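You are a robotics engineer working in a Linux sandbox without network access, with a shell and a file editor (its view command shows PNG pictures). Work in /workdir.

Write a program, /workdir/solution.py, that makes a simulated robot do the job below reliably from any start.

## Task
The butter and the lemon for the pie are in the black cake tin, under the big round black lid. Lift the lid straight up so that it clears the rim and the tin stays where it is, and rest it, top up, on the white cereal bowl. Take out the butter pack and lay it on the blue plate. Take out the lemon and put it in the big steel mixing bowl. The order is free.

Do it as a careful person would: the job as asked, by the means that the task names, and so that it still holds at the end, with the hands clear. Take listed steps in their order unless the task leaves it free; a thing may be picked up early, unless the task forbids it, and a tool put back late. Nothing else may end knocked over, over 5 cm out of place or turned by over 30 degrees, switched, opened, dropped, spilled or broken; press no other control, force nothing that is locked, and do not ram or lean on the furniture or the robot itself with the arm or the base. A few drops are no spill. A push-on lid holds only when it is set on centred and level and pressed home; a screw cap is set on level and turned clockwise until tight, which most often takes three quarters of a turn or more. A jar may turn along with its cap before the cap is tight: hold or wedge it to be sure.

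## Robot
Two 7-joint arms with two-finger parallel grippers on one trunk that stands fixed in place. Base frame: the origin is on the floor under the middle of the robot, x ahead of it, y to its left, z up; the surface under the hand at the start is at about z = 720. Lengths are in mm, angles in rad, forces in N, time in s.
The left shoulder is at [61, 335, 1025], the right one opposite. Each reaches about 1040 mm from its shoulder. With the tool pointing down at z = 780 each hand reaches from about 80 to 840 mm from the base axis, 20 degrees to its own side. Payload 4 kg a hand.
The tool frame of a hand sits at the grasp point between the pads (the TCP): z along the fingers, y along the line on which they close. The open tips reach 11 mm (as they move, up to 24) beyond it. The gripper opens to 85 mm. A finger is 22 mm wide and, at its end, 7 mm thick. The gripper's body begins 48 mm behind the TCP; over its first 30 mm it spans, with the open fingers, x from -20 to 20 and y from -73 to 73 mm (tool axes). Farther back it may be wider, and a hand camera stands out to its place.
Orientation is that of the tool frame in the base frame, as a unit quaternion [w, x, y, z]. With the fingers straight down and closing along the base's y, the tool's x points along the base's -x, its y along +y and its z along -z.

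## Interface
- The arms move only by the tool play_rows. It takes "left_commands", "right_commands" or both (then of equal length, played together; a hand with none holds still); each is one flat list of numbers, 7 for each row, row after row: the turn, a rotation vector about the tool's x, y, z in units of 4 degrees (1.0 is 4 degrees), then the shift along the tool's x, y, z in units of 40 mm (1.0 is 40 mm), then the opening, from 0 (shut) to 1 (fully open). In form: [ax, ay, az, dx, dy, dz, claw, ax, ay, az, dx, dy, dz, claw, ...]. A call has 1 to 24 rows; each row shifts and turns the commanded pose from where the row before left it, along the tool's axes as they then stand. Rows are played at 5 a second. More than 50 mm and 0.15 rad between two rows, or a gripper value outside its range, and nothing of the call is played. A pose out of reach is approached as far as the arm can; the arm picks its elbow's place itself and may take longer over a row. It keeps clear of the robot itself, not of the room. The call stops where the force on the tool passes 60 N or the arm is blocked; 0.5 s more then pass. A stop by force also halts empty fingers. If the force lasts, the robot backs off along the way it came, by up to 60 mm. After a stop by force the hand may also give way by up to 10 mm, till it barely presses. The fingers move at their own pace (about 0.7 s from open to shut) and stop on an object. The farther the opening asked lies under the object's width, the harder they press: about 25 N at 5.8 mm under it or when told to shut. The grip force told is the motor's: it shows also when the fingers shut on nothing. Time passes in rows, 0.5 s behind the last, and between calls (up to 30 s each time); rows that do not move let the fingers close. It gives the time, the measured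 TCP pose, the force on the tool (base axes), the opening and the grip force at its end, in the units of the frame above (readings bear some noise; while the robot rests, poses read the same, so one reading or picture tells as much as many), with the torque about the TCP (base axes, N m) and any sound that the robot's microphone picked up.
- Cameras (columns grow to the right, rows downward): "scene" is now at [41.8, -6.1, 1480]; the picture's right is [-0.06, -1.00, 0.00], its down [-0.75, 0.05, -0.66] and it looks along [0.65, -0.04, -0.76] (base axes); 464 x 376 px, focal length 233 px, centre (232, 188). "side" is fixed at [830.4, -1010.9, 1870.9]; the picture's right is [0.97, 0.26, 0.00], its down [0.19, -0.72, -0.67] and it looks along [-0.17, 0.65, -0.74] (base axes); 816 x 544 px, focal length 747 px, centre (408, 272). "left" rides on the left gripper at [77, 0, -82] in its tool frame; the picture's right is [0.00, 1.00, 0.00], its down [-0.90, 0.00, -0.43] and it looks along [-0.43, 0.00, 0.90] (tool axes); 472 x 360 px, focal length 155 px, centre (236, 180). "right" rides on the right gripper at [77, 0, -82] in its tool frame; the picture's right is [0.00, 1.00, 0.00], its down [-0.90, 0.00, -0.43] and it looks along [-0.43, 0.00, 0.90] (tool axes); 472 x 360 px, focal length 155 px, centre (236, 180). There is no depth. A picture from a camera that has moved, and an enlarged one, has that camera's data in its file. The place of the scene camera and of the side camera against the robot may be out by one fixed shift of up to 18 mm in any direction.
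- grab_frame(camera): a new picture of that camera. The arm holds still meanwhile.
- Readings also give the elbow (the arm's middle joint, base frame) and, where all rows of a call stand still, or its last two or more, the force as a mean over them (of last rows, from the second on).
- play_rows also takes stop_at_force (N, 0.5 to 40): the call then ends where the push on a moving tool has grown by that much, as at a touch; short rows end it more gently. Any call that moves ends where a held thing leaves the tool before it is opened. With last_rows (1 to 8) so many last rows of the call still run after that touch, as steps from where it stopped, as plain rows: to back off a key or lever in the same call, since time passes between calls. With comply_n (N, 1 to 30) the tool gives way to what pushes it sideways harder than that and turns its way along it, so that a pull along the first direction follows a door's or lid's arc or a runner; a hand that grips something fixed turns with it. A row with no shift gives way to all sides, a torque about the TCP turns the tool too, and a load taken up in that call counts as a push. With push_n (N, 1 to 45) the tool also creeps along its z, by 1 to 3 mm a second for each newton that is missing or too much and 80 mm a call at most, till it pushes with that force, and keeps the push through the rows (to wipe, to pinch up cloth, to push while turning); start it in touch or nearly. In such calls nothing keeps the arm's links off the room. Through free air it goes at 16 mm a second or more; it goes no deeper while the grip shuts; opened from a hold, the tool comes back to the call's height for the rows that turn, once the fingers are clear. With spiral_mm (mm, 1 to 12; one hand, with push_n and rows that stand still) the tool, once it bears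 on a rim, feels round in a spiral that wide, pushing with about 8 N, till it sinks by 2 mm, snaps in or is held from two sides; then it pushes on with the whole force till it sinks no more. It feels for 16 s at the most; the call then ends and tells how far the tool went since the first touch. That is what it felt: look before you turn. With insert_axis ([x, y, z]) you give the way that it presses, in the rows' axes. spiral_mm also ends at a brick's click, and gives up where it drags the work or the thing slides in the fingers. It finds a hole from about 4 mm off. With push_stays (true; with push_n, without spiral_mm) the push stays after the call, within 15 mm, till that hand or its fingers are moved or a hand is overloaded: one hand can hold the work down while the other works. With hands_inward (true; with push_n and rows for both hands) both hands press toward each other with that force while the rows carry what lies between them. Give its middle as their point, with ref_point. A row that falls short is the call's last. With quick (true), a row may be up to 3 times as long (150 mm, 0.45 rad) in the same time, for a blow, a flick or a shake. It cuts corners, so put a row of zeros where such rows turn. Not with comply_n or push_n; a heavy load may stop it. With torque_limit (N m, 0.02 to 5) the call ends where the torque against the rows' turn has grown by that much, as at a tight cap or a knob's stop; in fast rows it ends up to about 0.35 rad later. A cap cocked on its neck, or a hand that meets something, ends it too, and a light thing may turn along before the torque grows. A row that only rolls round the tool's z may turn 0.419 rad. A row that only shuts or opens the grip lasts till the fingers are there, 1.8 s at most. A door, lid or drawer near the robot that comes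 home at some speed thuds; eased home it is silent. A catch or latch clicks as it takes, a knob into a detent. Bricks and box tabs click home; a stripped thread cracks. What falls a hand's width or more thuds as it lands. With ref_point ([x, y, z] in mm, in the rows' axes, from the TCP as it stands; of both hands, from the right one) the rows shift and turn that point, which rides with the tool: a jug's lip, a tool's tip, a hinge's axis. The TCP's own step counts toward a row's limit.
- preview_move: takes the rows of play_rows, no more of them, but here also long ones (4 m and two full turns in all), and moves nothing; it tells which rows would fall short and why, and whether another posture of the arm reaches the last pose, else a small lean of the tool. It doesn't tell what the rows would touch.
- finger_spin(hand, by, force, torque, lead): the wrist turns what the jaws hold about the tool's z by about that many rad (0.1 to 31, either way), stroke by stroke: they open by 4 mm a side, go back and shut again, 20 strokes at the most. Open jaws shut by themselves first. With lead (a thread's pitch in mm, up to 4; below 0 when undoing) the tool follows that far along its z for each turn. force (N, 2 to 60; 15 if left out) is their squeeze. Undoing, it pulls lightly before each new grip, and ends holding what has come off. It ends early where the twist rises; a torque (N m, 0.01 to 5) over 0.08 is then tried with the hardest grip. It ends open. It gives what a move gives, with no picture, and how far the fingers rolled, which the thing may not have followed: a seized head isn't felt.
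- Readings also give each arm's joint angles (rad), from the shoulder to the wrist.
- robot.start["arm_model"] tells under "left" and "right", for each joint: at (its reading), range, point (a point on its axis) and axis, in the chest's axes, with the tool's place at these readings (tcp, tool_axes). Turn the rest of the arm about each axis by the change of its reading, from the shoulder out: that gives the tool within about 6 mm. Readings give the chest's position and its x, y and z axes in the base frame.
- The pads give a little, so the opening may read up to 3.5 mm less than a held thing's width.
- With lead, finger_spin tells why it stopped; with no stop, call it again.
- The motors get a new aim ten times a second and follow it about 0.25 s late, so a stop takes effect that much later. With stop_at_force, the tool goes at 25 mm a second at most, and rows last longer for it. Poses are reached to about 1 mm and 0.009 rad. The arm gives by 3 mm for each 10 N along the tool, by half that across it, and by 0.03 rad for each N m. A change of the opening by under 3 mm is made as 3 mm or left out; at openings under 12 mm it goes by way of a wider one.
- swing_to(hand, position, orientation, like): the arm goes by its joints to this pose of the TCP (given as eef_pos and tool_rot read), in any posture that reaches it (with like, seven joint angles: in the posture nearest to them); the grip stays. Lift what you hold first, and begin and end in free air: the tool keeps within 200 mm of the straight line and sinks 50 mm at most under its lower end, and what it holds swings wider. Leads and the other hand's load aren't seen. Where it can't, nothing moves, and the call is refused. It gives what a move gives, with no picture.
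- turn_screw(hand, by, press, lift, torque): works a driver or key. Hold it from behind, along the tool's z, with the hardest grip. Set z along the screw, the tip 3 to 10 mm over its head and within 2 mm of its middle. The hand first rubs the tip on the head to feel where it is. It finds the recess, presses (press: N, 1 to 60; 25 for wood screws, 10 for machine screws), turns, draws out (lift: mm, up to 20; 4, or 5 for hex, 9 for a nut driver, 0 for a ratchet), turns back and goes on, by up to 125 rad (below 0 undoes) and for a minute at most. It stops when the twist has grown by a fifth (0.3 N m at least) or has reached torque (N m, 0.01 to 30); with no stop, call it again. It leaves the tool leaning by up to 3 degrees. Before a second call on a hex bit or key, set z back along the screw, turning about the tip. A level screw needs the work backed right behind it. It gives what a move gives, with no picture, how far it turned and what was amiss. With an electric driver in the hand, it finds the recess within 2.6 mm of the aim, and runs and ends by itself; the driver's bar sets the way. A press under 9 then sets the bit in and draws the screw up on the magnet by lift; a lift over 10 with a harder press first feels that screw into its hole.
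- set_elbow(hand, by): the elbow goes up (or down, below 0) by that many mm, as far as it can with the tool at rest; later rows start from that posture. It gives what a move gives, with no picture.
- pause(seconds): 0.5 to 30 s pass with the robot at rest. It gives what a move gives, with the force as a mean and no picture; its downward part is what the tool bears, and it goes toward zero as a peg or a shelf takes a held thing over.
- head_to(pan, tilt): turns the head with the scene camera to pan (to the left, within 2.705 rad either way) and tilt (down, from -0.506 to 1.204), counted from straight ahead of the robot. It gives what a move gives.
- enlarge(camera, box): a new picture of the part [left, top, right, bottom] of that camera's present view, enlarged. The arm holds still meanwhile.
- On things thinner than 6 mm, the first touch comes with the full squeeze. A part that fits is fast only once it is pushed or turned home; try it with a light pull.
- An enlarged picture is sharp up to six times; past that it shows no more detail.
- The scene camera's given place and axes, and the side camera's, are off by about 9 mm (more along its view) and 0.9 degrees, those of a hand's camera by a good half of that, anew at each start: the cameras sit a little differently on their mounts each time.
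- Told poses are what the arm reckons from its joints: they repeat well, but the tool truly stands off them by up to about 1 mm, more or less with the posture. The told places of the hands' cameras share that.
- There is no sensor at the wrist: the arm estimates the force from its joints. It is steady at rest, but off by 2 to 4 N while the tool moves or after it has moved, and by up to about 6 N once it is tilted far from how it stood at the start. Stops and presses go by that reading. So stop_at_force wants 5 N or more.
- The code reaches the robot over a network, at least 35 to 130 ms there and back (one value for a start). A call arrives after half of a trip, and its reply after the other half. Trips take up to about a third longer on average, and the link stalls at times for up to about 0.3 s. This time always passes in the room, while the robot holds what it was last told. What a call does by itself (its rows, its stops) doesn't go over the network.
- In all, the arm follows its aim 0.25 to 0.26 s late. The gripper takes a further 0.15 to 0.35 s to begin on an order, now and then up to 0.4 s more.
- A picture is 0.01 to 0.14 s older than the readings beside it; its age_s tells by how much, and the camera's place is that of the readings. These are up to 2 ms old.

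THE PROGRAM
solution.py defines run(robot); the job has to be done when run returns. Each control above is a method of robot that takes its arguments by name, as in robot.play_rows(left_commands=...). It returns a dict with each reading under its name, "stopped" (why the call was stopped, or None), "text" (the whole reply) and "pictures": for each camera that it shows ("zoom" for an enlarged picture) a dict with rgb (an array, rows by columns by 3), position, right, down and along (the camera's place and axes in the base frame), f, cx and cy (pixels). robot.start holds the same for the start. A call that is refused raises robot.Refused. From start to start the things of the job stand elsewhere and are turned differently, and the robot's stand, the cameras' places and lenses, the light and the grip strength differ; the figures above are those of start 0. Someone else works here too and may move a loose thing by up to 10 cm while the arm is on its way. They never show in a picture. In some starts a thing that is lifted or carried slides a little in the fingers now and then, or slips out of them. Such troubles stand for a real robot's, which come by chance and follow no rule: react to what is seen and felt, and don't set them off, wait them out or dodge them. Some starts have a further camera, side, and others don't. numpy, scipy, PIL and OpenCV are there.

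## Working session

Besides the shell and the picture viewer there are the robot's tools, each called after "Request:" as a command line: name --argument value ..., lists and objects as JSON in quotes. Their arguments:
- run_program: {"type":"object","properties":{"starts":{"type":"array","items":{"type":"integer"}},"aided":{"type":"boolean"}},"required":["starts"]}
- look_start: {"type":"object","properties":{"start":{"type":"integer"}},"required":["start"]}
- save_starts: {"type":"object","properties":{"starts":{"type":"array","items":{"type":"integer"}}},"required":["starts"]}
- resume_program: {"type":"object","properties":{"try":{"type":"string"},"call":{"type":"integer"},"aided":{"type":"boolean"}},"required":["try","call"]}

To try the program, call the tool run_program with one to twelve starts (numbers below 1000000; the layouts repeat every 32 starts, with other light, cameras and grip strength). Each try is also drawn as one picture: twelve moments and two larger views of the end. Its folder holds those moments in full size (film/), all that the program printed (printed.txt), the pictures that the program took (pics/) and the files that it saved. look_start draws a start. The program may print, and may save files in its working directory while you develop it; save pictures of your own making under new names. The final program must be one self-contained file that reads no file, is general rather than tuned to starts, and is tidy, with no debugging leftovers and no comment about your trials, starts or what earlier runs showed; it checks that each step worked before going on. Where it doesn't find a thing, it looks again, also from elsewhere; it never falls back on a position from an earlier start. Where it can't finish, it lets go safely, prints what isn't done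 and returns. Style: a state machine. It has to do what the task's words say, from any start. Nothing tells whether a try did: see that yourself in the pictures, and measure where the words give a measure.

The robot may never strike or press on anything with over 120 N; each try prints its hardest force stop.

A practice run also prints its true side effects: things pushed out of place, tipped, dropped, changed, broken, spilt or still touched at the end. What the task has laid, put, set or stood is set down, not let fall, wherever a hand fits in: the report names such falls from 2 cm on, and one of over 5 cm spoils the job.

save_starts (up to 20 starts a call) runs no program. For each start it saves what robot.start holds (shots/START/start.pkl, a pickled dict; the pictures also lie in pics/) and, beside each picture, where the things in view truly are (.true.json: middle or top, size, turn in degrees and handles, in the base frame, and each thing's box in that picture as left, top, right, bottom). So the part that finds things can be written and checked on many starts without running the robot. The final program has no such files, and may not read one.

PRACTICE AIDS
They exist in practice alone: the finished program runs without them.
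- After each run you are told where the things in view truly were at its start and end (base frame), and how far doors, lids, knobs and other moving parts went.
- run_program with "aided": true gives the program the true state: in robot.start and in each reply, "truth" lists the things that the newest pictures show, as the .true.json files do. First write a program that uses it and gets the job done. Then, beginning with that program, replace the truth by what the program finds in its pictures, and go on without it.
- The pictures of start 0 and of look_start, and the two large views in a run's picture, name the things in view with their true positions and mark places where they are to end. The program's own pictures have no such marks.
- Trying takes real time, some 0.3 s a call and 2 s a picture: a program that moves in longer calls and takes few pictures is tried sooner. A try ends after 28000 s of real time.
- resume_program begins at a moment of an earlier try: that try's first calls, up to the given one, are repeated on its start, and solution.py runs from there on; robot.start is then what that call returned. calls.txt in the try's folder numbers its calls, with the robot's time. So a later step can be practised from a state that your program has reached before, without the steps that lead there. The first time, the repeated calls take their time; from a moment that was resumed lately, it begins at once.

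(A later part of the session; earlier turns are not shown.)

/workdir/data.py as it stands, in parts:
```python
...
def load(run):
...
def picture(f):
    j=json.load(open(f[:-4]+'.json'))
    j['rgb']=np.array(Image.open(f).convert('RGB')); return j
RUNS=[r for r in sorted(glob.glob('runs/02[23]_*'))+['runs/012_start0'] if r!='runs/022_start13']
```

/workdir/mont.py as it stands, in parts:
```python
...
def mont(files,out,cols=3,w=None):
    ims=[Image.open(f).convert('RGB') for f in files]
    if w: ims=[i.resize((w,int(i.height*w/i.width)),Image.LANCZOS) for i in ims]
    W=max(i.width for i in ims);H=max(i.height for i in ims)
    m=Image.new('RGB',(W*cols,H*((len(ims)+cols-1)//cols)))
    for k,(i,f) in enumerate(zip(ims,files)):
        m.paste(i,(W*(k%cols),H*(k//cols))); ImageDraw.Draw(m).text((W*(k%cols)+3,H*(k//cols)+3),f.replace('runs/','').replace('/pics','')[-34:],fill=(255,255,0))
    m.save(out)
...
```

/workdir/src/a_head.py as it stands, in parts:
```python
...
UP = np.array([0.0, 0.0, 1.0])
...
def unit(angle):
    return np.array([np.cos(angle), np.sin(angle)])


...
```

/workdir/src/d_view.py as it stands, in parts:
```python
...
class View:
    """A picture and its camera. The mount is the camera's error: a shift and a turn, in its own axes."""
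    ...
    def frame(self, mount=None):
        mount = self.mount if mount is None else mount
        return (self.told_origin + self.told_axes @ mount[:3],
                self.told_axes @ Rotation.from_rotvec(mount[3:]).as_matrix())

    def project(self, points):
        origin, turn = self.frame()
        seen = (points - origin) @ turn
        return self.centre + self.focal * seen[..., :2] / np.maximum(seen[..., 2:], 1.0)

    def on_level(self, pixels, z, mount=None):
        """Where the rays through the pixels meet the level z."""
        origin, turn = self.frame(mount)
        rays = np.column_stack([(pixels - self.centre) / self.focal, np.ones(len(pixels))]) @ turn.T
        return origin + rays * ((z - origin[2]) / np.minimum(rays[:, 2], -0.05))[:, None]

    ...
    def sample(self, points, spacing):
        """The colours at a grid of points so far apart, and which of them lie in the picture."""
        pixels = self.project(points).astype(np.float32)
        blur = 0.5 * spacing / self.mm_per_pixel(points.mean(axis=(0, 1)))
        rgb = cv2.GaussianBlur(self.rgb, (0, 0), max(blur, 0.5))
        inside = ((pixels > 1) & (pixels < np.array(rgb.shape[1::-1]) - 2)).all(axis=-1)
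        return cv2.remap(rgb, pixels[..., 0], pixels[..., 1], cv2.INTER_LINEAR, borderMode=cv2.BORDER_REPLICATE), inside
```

```bash
cd /workdir && cat src/c_plan.py
```

```text
# ---------------------------------------------------------------- shapes and clearance

# Round things, as (radius, height over their foot) from the rim down.
Round = namedtuple("Round", "name rings")
LID = Round("lid", ((119.5, 31.0), (121.0, 28.0), (120.0, 3.0)))
TIN = Round("cake tin", ((104.5, 75.0), (100.0, 3.0)))
CEREAL_BOWL = Round("cereal bowl", ((74.5, 67.0), (69.0, 42.0), (56.0, 18.0), (36.0, 0.0)))
PLATE = Round("plate", ((99.5, 19.0), (60.0, 0.0)))
STEEL_BOWL = Round("steel bowl", ((129.0, 124.0), (114.0, 80.0), (98.0, 48.0), (78.0, 20.0), (58.0, 0.0)))
TIN_TOP, CEREAL_BOWL_TOP = TABLE + 75.0, TABLE + 68.0
FLOOR = TABLE + 4.0                                     # inside the tin and the steel bowl
PLATE_FLOOR = TABLE + 6.0
TIN_INSIDE = ((95.0, FLOOR), (100.0, TIN_TOP))
STEEL_BOWL_INSIDE = ((56.0, FLOOR), (71.0, TABLE + 19), (82.0, TABLE + 32), (96.0, TABLE + 54),
                     (109.0, TABLE + 80), (118.0, TABLE + 103), (124.0, TABLE + 125))
CAMERA_IN_TOOL = np.array([77.0, 0.0, -82.0])


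def tip_length(gap):
    """How far the finger tips reach beyond the TCP."""
    return np.sqrt(57.0 ** 2 - (gap / 2 - 5.2) ** 2) - 32.1


def hand_points(gap):
    """Points on the outline of the hand, in the tool frame."""
    h, tip = gap / 2, tip_length(gap)
    bars = (  # half width in x, then the two ends as (y, z)
        (11, (h, tip), (h, tip - 38)), (11, (h + 7.5, tip), (h + 7.5, tip - 38)),
        (8, (h + 13.5, tip - 7), (h + 13.5, tip - 40)), (15, (h + 16, tip - 42), (h + 32.5, tip - 47)),
        (15, (h + 32.5, tip - 47), (62 + gap / 9, tip - 100)), (20, (h + 8, tip - 45), (13, -78)),
        (15, (0, -50), (22, -50)), (15, (42, -80), (38, -103)))
    points = [(x, side * y, z) for half, a, b in bars for y, z in np.linspace(a, b, 6)
              for x in (-half, 0, half) for side in (-1, 1)]
    points += [(*(37.5 * unit(angle)), z) for angle in deg(np.arange(0, 360, 22.5)) for z in range(-103, -240, -12)]
    points += itertools.product((-54,), (-18, 0, 18), (-84, -96, -108, -120))
    points += itertools.product((63, 97), (-14, 14), (-84, -115))
    points += itertools.product((77,), (-48, 0, 48), (-144, -167))
    return np.array(points, float)


def placed(points, pose):
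    return pose[:3] + points @ axes(pose).T


def corner_distance(a, b):
    """Signed distance from a convex corner, given the distances from its two faces."""
    return np.hypot(np.maximum(a, 0), np.maximum(b, 0)) + np.minimum(np.maximum(a, b), 0)


def solid(thing, at):
    """A function that gives the distance of points from a round thing standing at a place."""
    radius, top = max(ring[0] for ring in thing.rings), at[2] + thing.rings[0][1] + 1
    return lambda p: corner_distance(np.hypot(*(p[:, :2] - at[:2]).T) - radius, p[:, 2] - top)


def hollow(inside, at):
    """A function that gives the distance of points from the wall of a vessel that they reach into."""
    radii, heights = np.array(inside).T
    slope = np.gradient(radii, heights)

    def gap(p):
        r = np.hypot(*(p[:, :2] - at[:2]).T)
        to_wall = (np.interp(p[:, 2], heights, radii) - r) / np.hypot(1, np.interp(p[:, 2], heights, slope))
        return np.minimum(corner_distance(to_wall, p[:, 2] - heights[-1]), p[:, 2] - heights[0])
    return gap


def clearance(points, obstacles):
    return min([points[:, 2].min() - TABLE] + [obstacle(points).min() for obstacle in obstacles])


def view_pose(hand, target, away, yaw=None):
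    """The most upright pose within reach from which the hand's camera sees the target, clear of the fingers."""
    outward = bearing(target - SHOULDER[hand])
    yaw = hand_yaw(hand, PARK[hand][3] if yaw is None else yaw)
    in_tool = CAMERA_IN_TOOL + away * np.array([-0.1, 0.0, 1.0])
    for lean in deg(np.arange(0, 56, 4)):
        pose = pose_with(target, in_tool, yaw, lean * unit(outward))
        pose[2] = max(pose[2], TRAVEL_Z)
        if arm_stretch(hand, pose) < ARM_SPAN[1] - 20:
            break
    return within_reach(hand, pose)


# ---------------------------------------------------------------- planning: the lid

CRADLE_LEAN = deg(40)
# Stances of the two hands: the TCPs' height over the lid's underside, and their distance from its axis.
HOVER = (150.0, 144.0)
READY = (29.5, 144.0)       # beside the lid, in line with the next
UNDER = (-7.5, 113.0)       # tips under its edge, clear of the tin
WEDGED = (-15.5, 100.5)     # the lid sits between fingers and knuckles
SQUEEZED = (-15.5, 97.0)    # as commanded, so that the arms press a little
LOOSE = (-18.0, 105.0)      # just off the lid
CARRY_Z = TABLE + 170.0     # of the lid's underside


def cradle(at, turn, stance):
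    """Both hands' poses about a lid whose underside is centred at a point."""
    poses = {}
    for hand, yaw in (("left", deg(270) + turn), ("right", deg(90) + turn)):
        inward = unit(yaw)
        poses[hand] = np.array([*(at[:2] - stance[1] * inward), at[2] + stance[0], yaw, *(CRADLE_LEAN * inward)])
    return poses


def plan_cradle(places, stances, obstacles):
    """Choose a place for the lid (the first is the best) and the turn of the pair of hands about it."""
    points = hand_points(FULL_GAP)
    options = []
    for at, turn in itertools.product(places, deg(np.arange(-60, 76, 3))):
        poses = [item for stance in (READY, *stances) for item in cradle(at, turn, stance).items()]
        room = min(clearance(placed(points, pose), obstacles) for _, pose in poses)
        poses += cradle(np.array([*at[:2], CARRY_Z]), turn, READY).items()
        reach = min(reach_margin(*item) for item in poses)
        if room > 2 and reach > 0:
            merit = min(room, 12) + min(reach, 50) / 8 - 5 * abs(turn) - 0.6 * distance(at, places[0])
            options.append((merit, at, turn))
    if not options:
        raise Trouble("the two hands cannot both get to the lid's place")
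    return max(options, key=lambda option: option[0])[1:]


# ---------------------------------------------------------------- planning: lemon and butter

# size is (length, width, height); holds are how far the finger tips go past the middle, the best first.
Item = namedtuple("Item", "name hand size corner_radius holds lean")
LEMON = Item("lemon", "right", (86.0, 58.0, 57.0), 28.0, (14.0, 9.0, 4.0), 0.0)
BUTTER = Item("butter", "left", (100.0, 62.0, 40.0), 2.0, (11.0, 5.0, -3.0, -7.0, -10.0), deg(20))
Lying = namedtuple("Lying", "item centre yaw size")
Grasp = namedtuple("Grasp", "pose gap firm lying")
FIRM_HOLD = 5.0


def item_solid(lying):
    """A function that gives the distance of points from the lemon or the butter."""
    turn = Rotation.from_rotvec(lying.yaw * UP).as_matrix()
    radius = lying.item.corner_radius

    def gap(p):
        q = np.abs((p - lying.centre) @ turn) - np.array(lying.size) / 2 + radius
        return np.linalg.norm(np.maximum(q, 0), axis=1) + np.minimum(q.max(axis=1), 0) - radius
    return gap


def plan_grasp(lying, obstacles):
    """The best grasp across the item's width that leaves the hand clear of the obstacles."""
    item, width = lying.item, lying.size[1]
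    closed = hand_points(width)
    opened = {gap: hand_points(gap) for gap in {min(width + extra, FULL_GAP) for extra in (9, 14, 22)}}
    skews = (0, -15, 15) if item is LEMON else (0,)
    options = []
    for flip, skew, lean, shift, hold in itertools.product(
            (0, np.pi), deg(skews), deg((0, 10, 20, -10, -20, 30, -30)), (0, -7, 7), item.holds):
        yaw = hand_yaw(item.hand, lying.yaw + flip + skew)
        point = lying.centre + shift * np.array([*unit(yaw), 0])
        pose = pose_with(point, np.array([0, 0, tip_length(width) - hold]), yaw, lean * unit(yaw))
        if min(reach_margin(item.hand, pose), reach_margin(item.hand, raised(pose, 70))) < 0:
            continue
        closed_room = clearance(placed(closed, pose), obstacles)
        for gap, points in opened.items():
            room = min(closed_room, clearance(placed(points, pose), obstacles))
            merit = (4 * min(room, 2.5) + min(room, 6) + min(gap - width, 16) / 4 + 0.35 * hold
                     - 6 * abs(lean - item.lean) - 8 * abs(skew) - 0.3 * abs(shift)
                     - 0.5 * abs(yaw - MIDDLE_YAW[item.hand]))
            if room > -1:
                options.append((merit, Grasp(pose, gap, hold >= FIRM_HOLD, lying)))
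    if not options:
        raise Trouble("the hand cannot get round the " + item.name)
    return max(options, key=lambda option: option[0])[1]


def held_point(grasp):
    """The middle of the held item in the tool frame."""
    return axes(grasp.pose).T @ (grasp.lying.centre - grasp.pose[:3])


def plan_laying(grasp, at, obstacles):
    """The pose that lays the held item on the surface at a point, the way up that it lay before."""
    hand = grasp.lying.item.hand
    centre = at + UP * grasp.lying.size[2] / 2
    outward = unit(bearing(at - SHOULDER[hand]))
    points = hand_points(grasp.gap)
    options = []
    for turn, tip_over, short in itertools.product(deg(np.arange(-180, 180, 10)), deg((0, 6, 12)), (0, 15, 30)):
        lean = Rotation.from_rotvec(turn * UP).apply([*grasp.pose[4:], 0])[:2] + tip_over * outward
        yaw = hand_yaw(hand, grasp.pose[3] + turn)
        pose = pose_with(centre - short * np.array([*outward, 0]), held_point(grasp), yaw, lean)
        if min(reach_margin(hand, pose), reach_margin(hand, raised(pose, 50))) < 0:
            continue
        room = clearance(placed(points, pose)[points[:, 2] < -20], obstacles)
        if room > 2:
            merit = (min(room, 20) + 10 * lean @ outward + 2 * unit(yaw) @ outward - 100 * tip_over - 0.5 * short)
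            options.append((merit, pose))
    if not options:
        raise Trouble("the place for the %s is out of reach" % grasp.lying.item.name)
    return max(options, key=lambda option: option[0])[1]


def plan_bowl(grasp, bowl):
    """The pose that brings the held lemon lowest into the steel bowl, with the hand clear of the wall."""
    hand, size = grasp.lying.item.hand, grasp.lying.size
    wall = hollow(STEEL_BOWL_INSIDE, bowl)
    outward = bearing(bowl - SHOULDER[hand])
    outline = hand_points(size[1] + 8)
    skin = held_point(grasp) + [[np.cos(a) * size[0] / 2, np.sin(a) * size[2] / 2, 0] for a in deg(np.arange(0, 360, 15))] \
        @ np.array([[*unit(grasp.lying.yaw), 0], UP, UP]) @ axes(grasp.pose)
    options = []
    for lean, offset in itertools.product(deg(np.arange(10, 58, 2.0)), np.arange(-92, 45, 4)):
        centre = np.array([*(bowl[:2] + offset * unit(outward)), 0.0])
        pose = pose_with(centre, held_point(grasp), hand_yaw(hand, outward), lean * unit(outward))
        body, fruit = placed(outline, pose), placed(skin, pose)
        low, high = FLOOR + 20, TABLE + 170
        while high - low > 1:
            z = (low + high) / 2
            clear = wall(body + z * UP).min() > 2 and wall(fruit + z * UP).min() > 0
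            low, high = (low, z) if clear else (z, high)
        if reach_margin(hand, raised(pose, high)) >= 0:
            room = wall(body + high * UP).min()
            options.append((-high + 0.4 * min(room, 20) - 0.04 * abs(offset) - 3 * lean, raised(pose, high)))
    if not options:
        raise Trouble("the steel bowl is out of reach")
    return max(options, key=lambda option: option[0])[1]
```

```bash
cd /workdir && cat src/d_truth.py src/e_job0.py src/d_view.py src/d_round.py data.py
```

```text
# development stand-in for perception: answers from the truth and logs the pictures
import json
TRUE_NAME = {"lid": "pail lid", "cake tin": "cake tin", "cereal bowl": "cereal bowl", "plate": "side plate",
             "steel bowl": "steel mixing bowl", "lemon": "lemon", "butter": "butter pack"}
LOG = []


class View:
    def __init__(self, reply, camera):
        self.truth = {t["name"]: t for t in reply["truth"]}
        self.camera = camera


class Eyes:
    def __init__(self, robot):
        self.robot = robot

    def look(self, camera, tag=""):
        reply = self.robot.grab_frame(camera=camera)
        LOG.append(dict(tag=tag, camera=camera, truth=reply["truth"]))
        json.dump(LOG, open("log.json", "w"))
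        return View(reply, camera)

    def zoom(self, tag=""):
        reply = self.robot.enlarge(camera="scene", box=[70, 57, 394, 319])
        LOG.append(dict(tag=tag, camera="zoom", truth=reply.get("truth")))

    def find(self, view, thing, z, near=None):
        t = view.truth.get(TRUE_NAME[thing.name])
        if t:
            return np.array([*t["centre"][:2], t["centre"][2] - 16 if thing is LID else TABLE], float)

    def find_item(self, view, item):
        t = view.truth.get(TRUE_NAME[item.name])
        if t:
            if "corners" in t:
                c = np.array(t["corners"])
                yaw = bearing(max((a - b for a in c for b in c), key=np.linalg.norm))
            else:
                yaw = deg(t["yaw"])
            return Lying(item, np.array(t["centre"], float), yaw, item.size)
# ---------------------------------------------------------------- the job

SWEEP = False


def brief(t):
    return "%s%s%s" % (t["name"][:6], [int(v) for v in t["centre"]], "/%d" % t["tilt"] if t.get("tilt") else "")


class Job:
    def __init__(self, robot):
        self.robot, self.arms, self.eyes = robot, Arms(robot), Eyes(robot)
        self.place = {}
        self.lying = {}
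        self.hold = None
        self.grasp = None

    def note(self, tag, hands=HANDS, names=()):
        a = self.arms
        print(tag, *["%s %s F%s g%.1f/%.0f" % (h[0], np.round(a.pose(h)[:3]).astype(int).tolist(), np.round(a.force(h)).astype(int).tolist(), a.gap(h), a.now[h + "_finger_force"]) for h in hands],
              *[brief(t) for t in a.now["truth"] if t["name"][:4] in names], (a.now["stopped"] or "")[:50])

    def quiet(self, *args, **kw):
        if self.arms.now["stopped"]:
            self.note(*args, **kw)

    def obstacles(self, *but):
        return [solid(thing, at) for thing, at in self.place.items() if thing not in but]

    def survey(self):
        self.arms.park()
        self.robot.head_to(pan=0.0, tilt=0.95)
        view = self.eyes.look("scene", "survey")
        self.eyes.zoom("survey")
        for thing in (LID, TIN, CEREAL_BOWL, PLATE, STEEL_BOWL):
            self.place[thing] = self.eyes.find(view, thing, TABLE)
        if self.place[TIN] is None:
            self.place[TIN] = self.place[LID] - 75 * UP
        return self.calibrate

    def calibrate(self):
        for hand in HANDS:
            for turn, away in ((-50, 200), (0, 320), (50, 200))[::1 if hand == "left" else -1]:
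                self.arms.move({hand: view_pose(hand, self.place[LID] + 32 * UP, away, MIDDLE_YAW[hand] + deg(turn))})
                self.place[LID] = self.eyes.find(self.eyes.look(hand, "calib"), LID, TIN_TOP)
            self.arms.park([hand])
        return self.take_lid

    def cradle_to(self, at, turn, stance, step=45.0, **options):
        goal = np.array([*at, turn, *stance])
        way = goal - self.hold
        length = np.linalg.norm(way[:3] + way[4] * UP) + abs(way[5]) + 150 * abs(way[3])
        states = [self.hold + s * way for s in eased(1.5 * max(length / step, abs(way[3]) / 0.1))]
        self.hold = goal
        return self.arms.follow({hand: [cradle(s[:3], s[3], s[4:])[hand] for s in states] for hand in HANDS}, **options)

    def take_lid(self):
        at = self.place[LID]
        for stance in (HOVER, HOVER, READY):
            turn = plan_cradle([at], [UNDER], self.obstacles(LID, TIN))[1]
            if stance is READY or not self.arms.near(cradle(at, turn, stance)):
                self.arms.move(cradle(at, turn, stance))
                at = [self.eyes.find(self.eyes.look(hand, "lid%d" % stance[0]), LID, TIN_TOP) for hand in HANDS][0]
        self.place[TIN] = at - 75 * UP
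        self.arms.move(cradle(at, turn, READY))
        self.arms.attempt(cradle(at, turn, UNDER), step=10)
        self.hold = np.array([*at, turn, *UNDER])
        self.cradle_to(at, turn, (18, 113), 6)
        self.cradle_to(at, turn, (40, 97), 7)
        self.cradle_to(np.array([*at[:2], CARRY_Z]), turn, SQUEEZED, 15)
        self.quiet("lifted turn %d" % np.degrees(turn), names=("pail", "cake"))
        for hand in HANDS:
            self.eyes.look(hand, "lifted")
        return self.place_lid

    def place_lid(self):
        view = self.eyes.look("scene", "lifted")
        self.eyes.zoom("lifted")
        for k in range(2):
            bowl = self.eyes.find(view, CEREAL_BOWL, TABLE)
            if bowl is not None:
                self.place[CEREAL_BOWL] = bowl
            bowl = self.place[CEREAL_BOWL]
            away = np.array([*unit(bearing(bowl - self.place[TIN])), 0])
            at, turn = plan_cradle([bowl + 68 * UP + k * away for k in (0, 4, 8, 12, 16)], [WEDGED, LOOSE], self.obstacles(LID, CEREAL_BOWL))
            self.cradle_to(np.array([*at[:2], CARRY_Z]), turn, SQUEEZED, 30)
            if k == 0:
                view = self.eyes.look("scene", "over bowl")
                self.eyes.zoom("over bowl")
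        self.quiet("over bowl turn %d" % np.degrees(turn), names=("pail", "cere"))
        self.cradle_to(at + 10 * UP, turn, SQUEEZED, 20)
        self.cradle_to(at - 2 * UP, turn, SQUEEZED, 4, stop_at_force=12)
        self.quiet("down", names=("pail", "cere"))
        self.cradle_to(at, turn, LOOSE, 4)
        for hand in HANDS:
            self.eyes.look(hand, "loose")
        self.cradle_to(at, turn, READY, 14)
        self.arms.move(cradle(at, turn, HOVER))
        self.place[LID] = [self.eyes.find(self.eyes.look(hand, "placed"), LID, TIN_TOP) for hand in HANDS][0]
        self.quiet("placed", names=("pail", "cere", "cake"))
        self.arms.park()
        self.eyes.look("scene", "open")
        self.eyes.zoom("open")
        return self.lemon

    def see_items(self, hand, tag):
        view = self.eyes.look(hand, tag)
        tin = self.eyes.find(view, TIN, TABLE)
        if tin is not None:
            self.place[TIN] = tin
        for item in (LEMON, BUTTER):
            lying = self.eyes.find_item(view, item)
            if lying:
                self.lying[item] = lying

    def plan(self, item):
        others = [item_solid(lying) for other, lying in self.lying.items() if other is not item]
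        return plan_grasp(self.lying[item], [hollow(TIN_INSIDE, self.place[TIN])] + self.obstacles(TIN, PLATE) + others)

    def take(self, item, first=True):
        hand, arms = item.hand, self.arms
        if first:
            arms.move({hand: view_pose(hand, self.place[TIN] + 30 * UP, 250, deg(90) if item is LEMON else deg(360))})
            self.see_items(hand, "tin view")
        for _ in range(3):
            grasp = self.plan(item)
            arms.opening[hand] = grasp.gap
            arms.move({hand: raised(grasp.pose, 100)})
            self.see_items(hand, "hover " + item.name)
            if distance(grasp.lying.centre, self.lying[item].centre) < 3:
                break
        arms.attempt({hand: grasp.pose}, step=20, stop_at_force=12)
        self.quiet("at %s %s firm %d" % (item.name, np.round(np.degrees(grasp.pose[3:])), grasp.firm), [hand], ("lemo", "butt", "cake"))
        if item is LEMON:
            arms.set_gap(hand, 0)
        else:
            out = []
            for g in np.arange(61.0, 54, -0.2):
                arms.set_gap(hand, g + 4)
                arms.set_gap(hand, g)
                f = [arms.now[hand + "_finger_force"]]
                for _ in range(2):
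                    arms.now = self.robot.pause(seconds=0.6)
                    f.append(arms.now[hand + "_finger_force"])
                out.append("%.1f:%.1f/%.1f" % (g, arms.gap(hand), np.mean(f[1:])) + ("!%.0f" % max(f) if max(f) > 5 else ""))
                if (np.mean(f[1:]) > 2.3 and not (grasp.firm and SWEEP) and max(f) < 5) or (max(f) > 5 and SWEEP and grasp.firm):
                    break
            print(*out)
            if grasp.firm and SWEEP:
                arms.set_gap(hand, 80)
                arms.rise([hand])
                raise Trouble("sweep done")
        self.quiet("shut", [hand], ("lemo", "butt"))
        self.grasp = grasp

    def lemon(self):
        hand, arms = "right", self.arms
        self.take(LEMON)
        arms.rise([hand])
        self.eyes.look(hand, "held lemon")
        for _ in range(3):
            bowl = self.place[STEEL_BOWL]
            pose = plan_bowl(self.grasp, bowl)
            arms.move({hand: within_reach(hand, raised(pose, TRAVEL_Z - pose[2]))})
            self.place[STEEL_BOWL] = self.eyes.find(self.eyes.look(hand, "over steel"), STEEL_BOWL, TABLE)
            if distance(bowl, self.place[STEEL_BOWL]) < 4:
                break
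        arms.move({hand: raised(pose, 15)}, step=25)
        arms.attempt({hand: raised(pose, -1)}, step=10, stop_at_force=6)
        self.note("in steel", [hand], ("lemo",))
        arms.set_gap(hand, arms.gap(hand) + 12)
        self.quiet("open", [hand], ("lemo", "stee"))
        arms.rise([hand])
        self.eyes.look(hand, "lemon put")
        self.quiet("left it", [hand], ("lemo", "stee"))
        self.lying.pop(LEMON)
        arms.opening[hand] = FULL_GAP
        arms.park([hand])
        return self.butter

    def butter(self):
        hand, arms = "left", self.arms
        self.take(BUTTER)
        if not self.grasp.firm:
            way = np.array([*(self.place[TIN] - self.grasp.lying.centre)[:2], 0, 0, 0, 0])
            pose = arms.pose(hand)
            arms.move({hand: raised(pose, 6)}, step=10)
            arms.move({hand: raised(pose + way, 6)}, step=15)
            arms.attempt({hand: raised(pose + way, -2)}, step=10, stop_at_force=6)
            arms.set_gap(hand, FULL_GAP)
            self.quiet("shifted", [hand], ("butt", "cake"))
            arms.move({hand: raised(arms.pose(hand), 90)}, step=25)
            self.see_items(hand, "shifted")
            self.take(BUTTER, False)
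        arms.rise([hand])
        self.eyes.look(hand, "held butter")
        for _ in range(3):
            plate = self.place[PLATE]
            pose = plan_laying(self.grasp, plate + 6 * UP, self.obstacles(PLATE))
            arms.move({hand: within_reach(hand, raised(pose, TRAVEL_Z - pose[2]))})
            self.place[PLATE] = self.eyes.find(self.eyes.look(hand, "over plate"), PLATE, TABLE)
            if distance(plate, self.place[PLATE]) < 4:
                break
        self.note("over plate", [hand], ("butt",))
        arms.move({hand: raised(pose, 20)}, step=25)
        arms.attempt({hand: raised(pose, -4)}, step=10, stop_at_force=6)
        self.note("on plate", [hand], ("butt",))
        arms.set_gap(hand, FULL_GAP)
        arms.rise([hand])
        self.eyes.look(hand, "butter put")
        self.quiet("left it", [hand], ("butt", "side"))
        arms.park([hand])
        self.eyes.look("scene", "end")
        self.eyes.zoom("end")


def run(robot):
    state = Job(robot).survey
    try:
        while state:
            state = state()
    except Trouble as trouble:
        print("TROUBLE", state.__name__, trouble)
# ---------------------------------------------------------------- pictures

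class View:
    """A picture and its camera. The mount is the camera's error: a shift and a turn, in its own axes."""

    def __init__(self, camera, picture, mount):
        self.camera, self.mount = camera, mount
        self.rgb = np.asarray(picture["rgb"], np.float32)
        self.told_origin = np.array(picture["position"], float)
        self.told_axes = np.column_stack([picture[name] for name in ("right", "down", "along")]).astype(float)
        self.focal, self.centre = picture["f"], np.array([picture["cx"], picture["cy"]]) - 0.5

    def frame(self, mount=None):
        mount = self.mount if mount is None else mount
        return (self.told_origin + self.told_axes @ mount[:3],
                self.told_axes @ Rotation.from_rotvec(mount[3:]).as_matrix())

    def project(self, points):
        origin, turn = self.frame()
        seen = (points - origin) @ turn
        return self.centre + self.focal * seen[..., :2] / np.maximum(seen[..., 2:], 1.0)

    def on_level(self, pixels, z, mount=None):
        """Where the rays through the pixels meet the level z."""
        origin, turn = self.frame(mount)
        rays = np.column_stack([(pixels - self.centre) / self.focal, np.ones(len(pixels))]) @ turn.T
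        return origin + rays * ((z - origin[2]) / np.minimum(rays[:, 2], -0.05))[:, None]

    def mm_per_pixel(self, point):
        origin, turn = self.frame()
        return max((point - origin) @ turn[:, 2], 40.0) / self.focal

    def sample(self, points, spacing):
        """The colours at a grid of points so far apart, and which of them lie in the picture."""
        pixels = self.project(points).astype(np.float32)
        blur = 0.5 * spacing / self.mm_per_pixel(points.mean(axis=(0, 1)))
        rgb = cv2.GaussianBlur(self.rgb, (0, 0), max(blur, 0.5))
        inside = ((pixels > 1) & (pixels < np.array(rgb.shape[1::-1]) - 2)).all(axis=-1)
        return cv2.remap(rgb, pixels[..., 0], pixels[..., 1], cv2.INTER_LINEAR, borderMode=cv2.BORDER_REPLICATE), inside

def blueness(rgb):
    return np.clip(((rgb[..., 2] - rgb[..., 0]) / (rgb[..., 2] + rgb[..., 0] + 12) - 0.2) / 0.15, 0, 1)


def yellowness(rgb):
    level = np.minimum(rgb[..., 0], 1.25 * rgb[..., 1])
    return np.clip(((level - rgb[..., 2]) / (level + rgb[..., 2] + 16) - 0.35) / 0.2, 0, 1)


def likeness(colour, rgb, white):
    """How well each pixel suits a colour, from 0 to 1."""
    if colour == "blue":
        return blueness(rgb)
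    level = rgb.mean(axis=-1) / white
    shade = {"black": (0.65 - level) / 0.25, "white": (level - 0.35) / 0.25, "steel": 0.85 + 0 * level}[colour]
    saturation = np.ptp(rgb, axis=-1) / (rgb.max(axis=-1) + 25)
    return np.clip(shade, 0, 1) * np.clip((0.45 - saturation) / 0.2, 0, 1)


def level_grid(middle, reach, z, spacing):
    x, y = (np.arange(m - r, m + r, spacing) for m, r in zip(middle, np.broadcast_to(reach, 2)))
    return np.stack(np.broadcast_arrays(x[:, None], y[None, :], float(z)), axis=-1)


def round_scores(view, thing, z, middle, reach):
    """For each place on a level, how much the picture there looks like the thing."""
    spacing = 2.5
    grid = level_grid(middle, reach + thing.radius + 10, z + thing.height, spacing)
    rgb, inside = view.sample(grid, spacing)
    along_x, along_y = np.gradient(cv2.GaussianBlur(np.log(rgb + 25), (0, 0), 0.7), axis=(0, 1))
    slope = along_x + 1j * along_y
    edges = inside * (slope ** 2).sum(axis=-1) / ((np.abs(slope) ** 2).sum(axis=-1) + EDGE_FLOOR)
    steps = np.arange(-int(thing.radius / spacing) - 3, int(thing.radius / spacing) + 4) * spacing
    offset = steps[:, None] + 1j * steps[None, :]
    ring = np.exp(-0.5 * ((np.abs(offset) - thing.radius) / spacing) ** 2)
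    disc = 1.0 * (np.abs(offset) < 0.9 * thing.radius)

    def average(image, weights, factor=1.0):
        return cv2.filter2D(image.astype(np.float32), -1, weights * factor / weights.sum(), borderType=cv2.BORDER_CONSTANT)

    outward = np.exp(2j * np.angle(offset))
    roundness = average(edges.real, ring, outward.real) + average(edges.imag, ring, outward.imag)
    roundness /= np.maximum(average(inside, ring), 0.7)
    colour = average(inside * likeness(thing.colour, rgb, np.percentile(view.rgb.mean(axis=-1), 93)), disc)
    colour /= np.maximum(average(inside, disc), 0.7)
    border = len(steps) // 2
    return tuple(a[border:-border, border:-border] for a in (grid, roundness, colour))

EDGE_FLOOR = 0.002
import json,glob,os,numpy as np
from PIL import Image
def load(run):
    log=json.load(open(run+'/log.json'))
    files=[f for f in sorted(glob.glob(run+'/pics/*.png')) if not os.path.basename(f).startswith('000_')]
    if len(files)==len(log)+1: log.append(dict(log[-1],camera="zoom"))
    out=[]
    for f,l in zip(files,log):
        assert l['camera'] in f,(f,l['camera'])
        out.append(dict(l,file=f,truth={t['name']:t for t in (l['truth'] or [])}))
    return out
def picture(f):
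    j=json.load(open(f[:-4]+'.json'))
    j['rgb']=np.array(Image.open(f).convert('RGB')); return j
RUNS=[r for r in sorted(glob.glob('runs/02[23]_*'))+['runs/012_start0'] if r!='runs/022_start13']
```

```bash
cd /workdir && cat t_round.py t_prof.py mont.py; ls runs; ls shots/0 shots/0/pics; cat shots/0/pics/000_scene.true.json | head -c 2500; nproc; free -g
```

```text
import sys,time
exec(open('src/a_head.py').read()+open('src/b_motion.py').read()+open('src/c_plan.py').read()+open('src/d_view.py').read()+open('src/d_round.py').read())
from data import *
R=namedtuple('R','name radius height colour')
TH={'pail lid':R('lid',120,31,'black'),'cake tin':R('tin',104,75,'black'),'cereal bowl':R('c',74,68,'white'),'side plate':R('p',99.5,20,'blue'),'steel mixing bowl':R('s',128,125,'steel')}
D={r:load(r) for r in RUNS}
def case(tag,cam,name,wide):
    res=[]
    for r,d in D.items():
        for x in [x for x in d if x['tag']==tag and x['camera']==cam][:1]:
            t=x['truth'].get(name) or [y['truth'][name] for y in d if name in y['truth']][0]
            z=t['foot_top_z'][0]; c=np.array(t['centre'][:2])
            v=View(cam,picture(x['file']),np.zeros(6))
            grid,ro,co=round_scores(v,TH[name],z,np.array([650,50.]) if wide else c,np.array([480,520.]) if wide else 130)
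            s=ro*(0.2+0.8*co)
            dist=np.hypot(grid[...,0]-c[0],grid[...,1]-c[1])
            i=np.unravel_index(np.argmax(np.where(dist<35,s,-9)),s.shape)
            d2=np.hypot(*(grid[...,:2]-grid[i][:2]).transpose(2,0,1))
            j=np.unravel_index(np.argmax(np.where(d2>25,s,-9)),s.shape)
            res.append((s[i],s[j],ro[i],co[i],dist[i],int(r.split('start')[1])))
    a=np.array(res); w=np.argmin(a[:,0]-a[:,1])
    print('%-11s %-5s %-8s n%2d true %.2f/%.2f false %.2f/%.2f ring min %.2f col min %.2f err %.0f/%.0f worst margin %.2f @%d'%(tag,cam,name[:8],len(a),a[:,0].min(),np.median(a[:,0]),a[:,1].max(),np.median(a[:,1]),a[:,2].min(),a[:,3].min(),np.median(a[:,4]),a[:,4].max(),a[w,0]-a[w,1],a[w,5]))
if __name__=='__main__':
  for EDGE_FLOOR in map(float,sys.argv[1:]):
    print(EDGE_FLOOR); t0=time.time()
    for n in ('pail lid','cereal bowl','side plate','steel mixing bowl'): case('survey','zoom',n,True)
    case('survey','scene','cereal bowl',True)
    case('open','zoom','cake tin',True); case('open','zoom','pail lid',True); case('lifted','zoom','cereal bowl',False)
    case('calib','left','pail lid',False); case('lid150','right','pail lid',False); case('lid29','right','pail lid',False)
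    case('tin view','right','cake tin',False); case('hover butter','left','cake tin',False); case('over steel','right','steel mixing bowl',False); case('butter put','left','side plate',False); case('held butter','left','side plate',False)
    print(time.time()-t0)
exec(open('src/a_head.py').read()+open('src/b_motion.py').read()+open('src/c_plan.py').read()+open('src/d_view.py').read())
from data import *
def rect(f,c,z,R,mm):
    v=View('x',picture(f),np.zeros(6)); g=np.arange(-R,R,mm); X,Y=np.meshgrid(-g,-g,indexing='ij')
    im,ins=v.sample(np.stack([c[0]+X,c[1]+Y,X*0+z],-1),mm); return (255*((im*ins[...,None])/255)**0.6).astype(np.uint8)
rows=[]
for specs in ([('survey','zoom','pail lid',826,k) for k in (1,3,6,8)],[('lid150','right','pail lid',826,14),('lid29','right','pail lid',826,8),('calib','left','pail lid',826,8),('calib','right','pail lid',826,5)],[('survey','zoom','steel mixing bowl',845,6),('survey','zoom','steel mixing bowl',845,1),('lemon put','right','steel mixing bowl',845,5),('tin view','right','cake tin',795,1)]):
    ims=[]
    for tag,cam,name,z,k in specs:
        d=load('runs/023_start%d'%k); x=[x for x in d if x['tag']==tag and x['camera']==cam][0]
        t=[y['truth'][name] for y in d if name in y['truth']][0]
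        ims.append(rect(x['file'],t['centre'],z,180,1.0))
    rows.append(np.hstack(ims))
Image.fromarray(np.vstack(rows)).save('v/a.png')
import sys
from PIL import Image, ImageDraw
def mont(files,out,cols=3,w=None):
    ims=[Image.open(f).convert('RGB') for f in files]
    if w: ims=[i.resize((w,int(i.height*w/i.width)),Image.LANCZOS) for i in ims]
    W=max(i.width for i in ims);H=max(i.height for i in ims)
    m=Image.new('RGB',(W*cols,H*((len(ims)+cols-1)//cols)))
    for k,(i,f) in enumerate(zip(ims,files)):
        m.paste(i,(W*(k%cols),H*(k//cols))); ImageDraw.Draw(m).text((W*(k%cols)+3,H*(k//cols)+3),f.replace('runs/','').replace('/pics','')[-34:],fill=(255,255,0))
    m.save(out)
if __name__=='__main__':
    mont(sys.argv[4:],sys.argv[1],int(sys.argv[2]),int(sys.argv[3]) or None)
003_start0
004_start0
005_start0
006_start0
007_start12
008_start0
009_start0
010_start0
010_start1
010_start2
010_start3
011_start0
012_start0
013_start0
014_start0
015_start0
016_start0
017_start0
018_start0
019_start0
020_start0
021_start0
022_start10
022_start13
022_start19
022_start2
022_start31
022_start9
023_start1
023_start11
023_start12
023_start13
023_start14
023_start15
023_start3
023_start4
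023_start5
023_start6
023_start7
023_start8
024_start0
025_start12
026_start1
027_start13
028_start13
029_start1
030_start11
shots/0:
pics
start.pkl

shots/0/pics:
000_left.json
000_left.png
000_left.true.json
000_right.json
000_right.png
000_right.true.json
000_scene.json
000_scene.png
000_scene.true.json
000_side.json
000_side.png
000_side.true.json
{"time_s": 0.0, "things": [{"name": "pail lid", "centre": [500.0, 50.0, 811.0], "size": [242.0, 242.0, 32.0], "yaw": -90.0, "tilt": 0, "foot_top_z": [795.0, 827.0], "box": [167, 189, 240, 254]}, {"name": "cereal bowl", "centre": [432.0, -266.0, 754.0], "size": [150.0, 148.0, 68.0], "yaw": 70.0, "tilt": 0, "foot_top_z": [720.0, 788.0], "box": [278, 216, 324, 258]}, {"name": "side plate", "centre": [740.0, 142.0, 730.0], "size": [200.0, 197.0, 20.0], "yaw": 175.0, "tilt": 0, "foot_top_z": [720.0, 740.0], "box": [161, 165, 209, 199]}, {"name": "steel mixing bowl", "centre": [884.0, -215.0, 782.0], "size": [260.0, 256.0, 125.0], "yaw": -134.0, "tilt": 0, "foot_top_z": [720.0, 845.0], "box": [236, 121, 296, 167]}, {"name": "cake tin", "centre": [500.0, 50.0, 757.0], "size": [210.0, 207.0, 75.0], "yaw": -90.0, "tilt": 0, "foot_top_z": [720.0, 795.0], "box": [185, 241, 232, 258]}]}2
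               total        used        free      shared  buff/cache   available
Mem:               3           0           3           0           0           3
Swap:              0           0           0
```

View /workdir/start0/pics/000_scene.png

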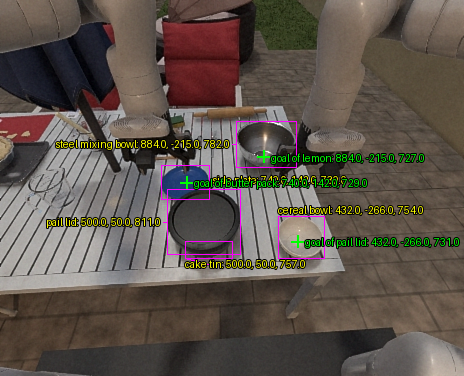

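```bash
cd /workdir && python3 -c "
from data import *
from mont import mont
d=load('runs/023_start6')
for i,x in enumerate(d): print(i,x['tag'],x['camera'],end='; ')
f=[x['file'] for x in d]
mont([f[i] for i in (1,2,3,4,5,6,8,10,12,15,18,20)],'v/a.png',3,472)
"
```

```text
0 survey scene; 1 survey zoom; 2 calib left; 3 calib left; 4 calib left; 5 calib right; 6 calib right; 7 calib right; 8 lid150 left; 9 lid150 right; 10 lid29 left; 11 lid29 right; 12 lifted left; 13 lifted right; 14 lifted scene; 15 lifted zoom; 16 over bowl scene; 17 over bowl zoom; 18 loose left; 19 loose right; 20 placed left; 21 placed right; 22 open scene; 23 open zoom; 24 tin view right; 25 hover lemon right; 26 held lemon right; 27 over steel right; 28 lemon put right; 29 tin view left; 30 hover butter left; 31 shifted left; 32 hover butter left; 33 held butter left; 34 over plate left; 35 butter put left; 36 end scene; 37 end zoom; 
```

View /workdir/v/a.png

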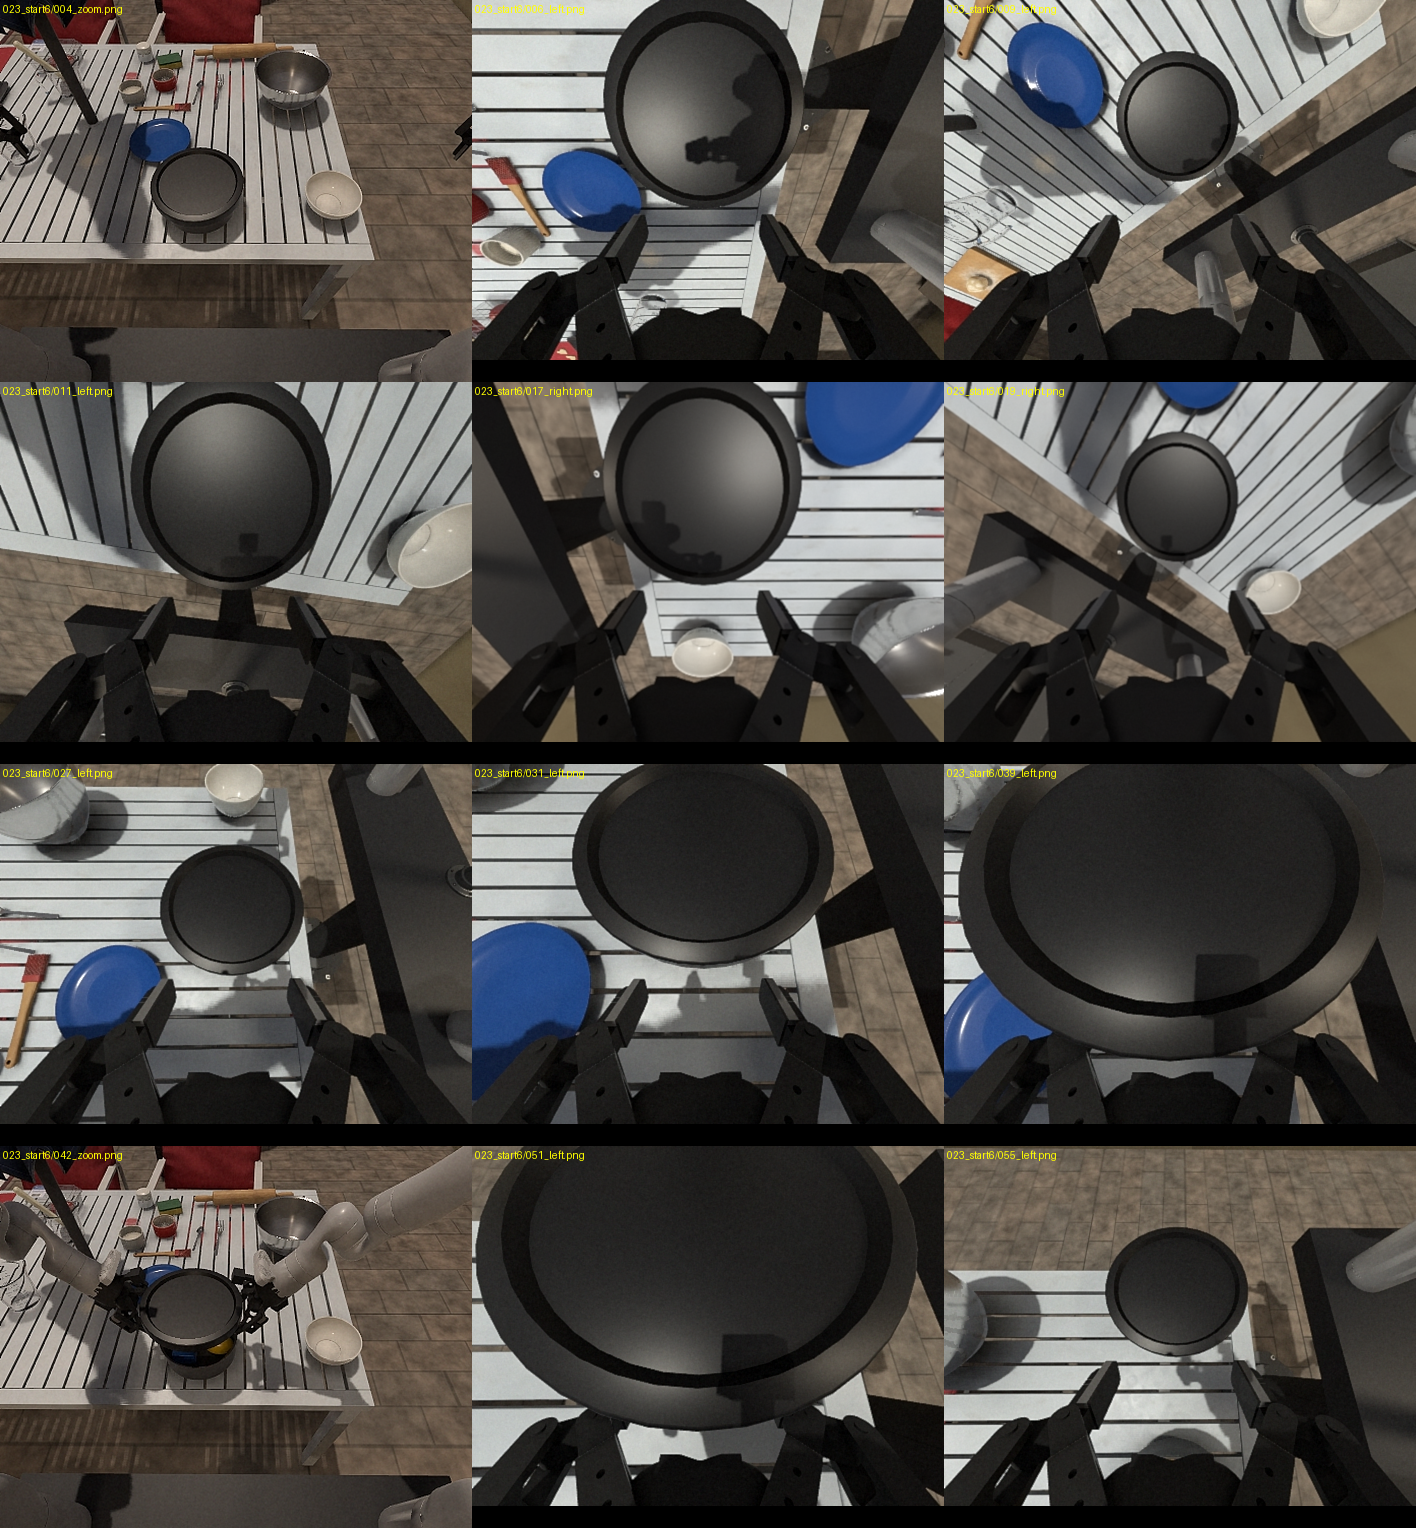

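```bash
cd /workdir && cat > t_geo.py <<'EOF'
import sys,time
exec(open('src/a_head.py').read()+open('src/b_motion.py').read()+open('src/c_plan.py').read()+open('src/d_view.py').read())
from data import *
def trace(view, at, edge, window):
    radius, height, shade = edge
    angles = np.linspace(0, 2*np.pi, 120, endpoint=False)
    outward = np.column_stack([*unit(angles), 0*angles])
    steps = np.linspace(-window, window, 33)
    points = at + height*UP + (radius+steps[None,:,None])*outward[:,None]
    rgb, inside = view.sample(points, 0)
    slope = np.gradient(ndimage.gaussian_filter(rgb,(1,1,0),mode=('wrap','nearest','nearest')), steps, axis=1)
    strength = shade*slope.mean(axis=-1) if shade else np.sqrt((slope**2).mean(axis=-1))
    k = np.argmax(strength*np.exp(-0.5*(steps/window)**2), axis=1)
    rows=np.arange(len(k))
    good = inside.all(axis=1)&(k>0)&(k<len(steps)-1)&(strength[rows,k]>0.4)
    return view.project(points[rows,k][good])
def errors(view,pix,at,edge,mount=None):
    p=view.on_level(pix,at[2]+edge[1],mount)
    o,t=view.frame(mount)
    return (np.hypot(*(p[:,:2]-at[:2]).T)-edge[0])*view.focal/((p-o)@t[:,2])
def fit(view,at,edges,windows=(12,7,4),sz=15):
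    z=at[2]
    for w in windows:
        pix=[trace(view,at,e,w) for e in edges]
        r=least_squares(lambda a:np.concatenate([errors(view,p,a,e) for p,e in zip(pix,edges)]+[[(a[2]-z)/sz]]),at,loss='cauchy',f_scale=0.15*w)
        at=r.x
    return at,pix
if __name__=='__main__':
  ED=[(120,18,1),(103,31,1),(95,26,-1)]
  for it in range(2):
    res=[]
    for r in RUNS[::2]:
        d=load(r); S=[]
        for x in d:
            if x['tag'] in('calib','lid150','lid29','placed','loose') and 'pail lid' in x['truth']:
                t=x['truth']['pail lid']; at=np.array([*t['centre'][:2],t['foot_top_z'][0]])
                v=View(x['camera'],picture(x['file']),np.zeros(6))
                a,pix=fit(v,at,ED); S.append((v,pix,x['tag'] in('placed','loose'),at,x['tag']))
        def f(p):
            out=[p[:12]/np.tile([5,5,5,.01,.01,.01],2),p[18:22]/0.7]
            for v,pix,k,at,tag in S:
                m=p[:6] if v.camera=='left' else p[6:12]
                a=at+[*p[18+2*k:20+2*k],0]
                out+=[errors(v,q,a,p[12+2*i:14+2*i],m) for i,q in enumerate(pix) if i or tag=='calib' or 1]
            return np.concatenate(out)
        p0=np.r_[np.zeros(12),np.array(ED)[:,:2].ravel(),np.zeros(4)]
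        s=least_squares(f,p0,loss='cauchy',f_scale=0.5,x_scale=np.r_[np.tile([1,1,1,.003,.003,.003],2),np.ones(10)])
        print(r[-8:],np.round(s.x[12:],1),np.round(s.x[:3],1),np.round(np.degrees(s.x[3:6]),2),'med %.2f'%np.median(abs(s.fun)))
        res.append(s.x[12:18])
    m=np.median(res,0); ED=[(m[0],m[1],1),(m[2],m[3],1),(m[4],m[5],-1)]; print(ED)
EOF
python3 t_geo.py; python3 -c "
from data import *
p=picture('runs/023_start6/pics/004_zoom.png'); print(p['rgb'].shape,p['f'],p['cx'],p['cy'])"
```

```text
_start10 [121.   27.5 104.7  32.8 100.   24.6   1.1  -0.    1.4  -0.3] [ 0.5 -6.1  5.5] [ 0.03  0.13 -0.66] med 0.23
2_start2 [ 1.210e+02  2.730e+01  1.046e+02  3.320e+01  9.980e+01  2.540e+01
  1.000e-01 -1.100e+00  0.000e+00 -1.200e+00] [ 0.1  0.6 -9.5] [ 0.02 -0.18  0.14] med 0.28
2_start9 [120.9  28.  104.9  32.3 100.1  24.2   0.8  -0.    1.    0.2] [-0.4 -3.9 -1.5] [ 0.19  0.18 -0.42] med 0.27
_start11 [121.   27.5 104.8  32.6 100.2  24.4   0.2  -0.9  -1.2  -1.3] [ 1.3 -2.9 -0.1] [-0.42 -0.43  0.97] med 0.30
_start13 [121.   27.1 104.9  31.7 100.   23.7  -0.8  -0.2  -0.5  -0.4] [-4.1  2.5  6. ] [-0.04  0.31 -0.07] med 0.24
_start15 [120.6  26.  104.3  31.9  99.6  23.9  -0.7  -0.2  -0.8  -0.3] [ 1.7  2.9 -1.3] [-0.21  0.79  0.32] med 0.29
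3_start4 [ 1.210e+02  2.640e+01  1.046e+02  3.190e+01  9.980e+01  2.390e+01
 -8.000e-01  1.000e-01 -6.000e-01  0.000e+00] [2.5 3.2 1.7] [0.43 0.47 0.24] med 0.21
3_start6 [ 1.207e+02  2.690e+01  1.045e+02  3.200e+01  9.970e+01  2.420e+01
 -1.300e+00 -4.000e-01 -1.200e+00 -1.000e-01] [ 2.7 -3.5 -1.4] [0.28 0.41 0.07] med 0.27
3_start8 [120.9  26.4 104.5  32.2  99.8  24.1   0.2   0.4   0.5   1.3] [ 4.4  2.6 -1.9] [-0.43 -0.24 -0.61] med 0.25
[(np.float64(120.95780446964008), np.float64(27.059211338404914), 1), (np.float64(104.61730575774982), np.float64(32.210121149993725), 1), (np.float64(99.84479512665412), np.float64(24.17183096149485), -1)]
_start10 [ 1.204e+02  2.860e+01  1.047e+02  3.200e+01  1.001e+02  2.370e+01
  1.100e+00 -1.000e-01  1.500e+00 -2.000e-01] [ 0.4 -5.6  6.4] [ 0.22  0.12 -0.51] med 0.18
2_start2 [ 1.203e+02  2.850e+01  1.044e+02  3.240e+01  1.000e+02  2.390e+01
  1.000e-01 -1.100e+00 -0.000e+00 -1.000e+00] [-0.7  1.2 -8.4] [ 0.23 -0.11  0.35] med 0.23
2_start9 [120.3  28.4 104.7  31.6 100.1  23.3   1.   -0.2   1.1   0.2] [-0.9 -3.4 -0.6] [ 0.4   0.19 -0.21] med 0.21
_start11 [120.1  28.7 104.4  32.  100.   23.7   0.   -1.   -0.2  -1.1] [ 0.1 -3.8  0.8] [-0.52 -0.29  1.32] med 0.31
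_start13 [120.7  28.  104.9  31.5 100.2  23.1  -0.8  -0.2  -0.6  -0.5] [-4.1  2.6  6.3] [-0.03  0.31 -0.09] med 0.20
_start15 [120.   28.  104.2  31.6  99.7  23.4  -0.7  -0.3  -0.8  -0.3] [ 2.6  2.8 -1.2] [-0.24  0.74 -0.08] med 0.25
3_start4 [ 1.202e+02  2.780e+01  1.044e+02  3.140e+01  9.980e+01  2.310e+01
 -9.000e-01  1.000e-01 -7.000e-01  2.000e-01] [2.6 3.8 2.5] [0.59 0.48 0.19] med 0.18
3_start6 [ 1.199e+02  2.770e+01  1.042e+02  3.110e+01  9.970e+01  2.290e+01
 -1.300e+00 -4.000e-01 -1.200e+00 -1.000e-01] [ 2.5 -3.  -0.1] [0.47 0.4  0.21] med 0.21
3_start8 [120.4  28.4 104.6  32.1 100.   23.8   0.8   0.5   1.2   1.3] [ 3.5  2.8 -1.8] [-0.38 -0.2  -0.49] med 0.22
[(np.float64(120.26262246368631), np.float64(28.4261705971886), 1), (np.float64(104.43949197271797), np.float64(31.581424447477918), 1), (np.float64(99.99174543538493), np.float64(23.4186193641115), -1)]
(376, 464, 3) 296.4 232.0 188.0
```

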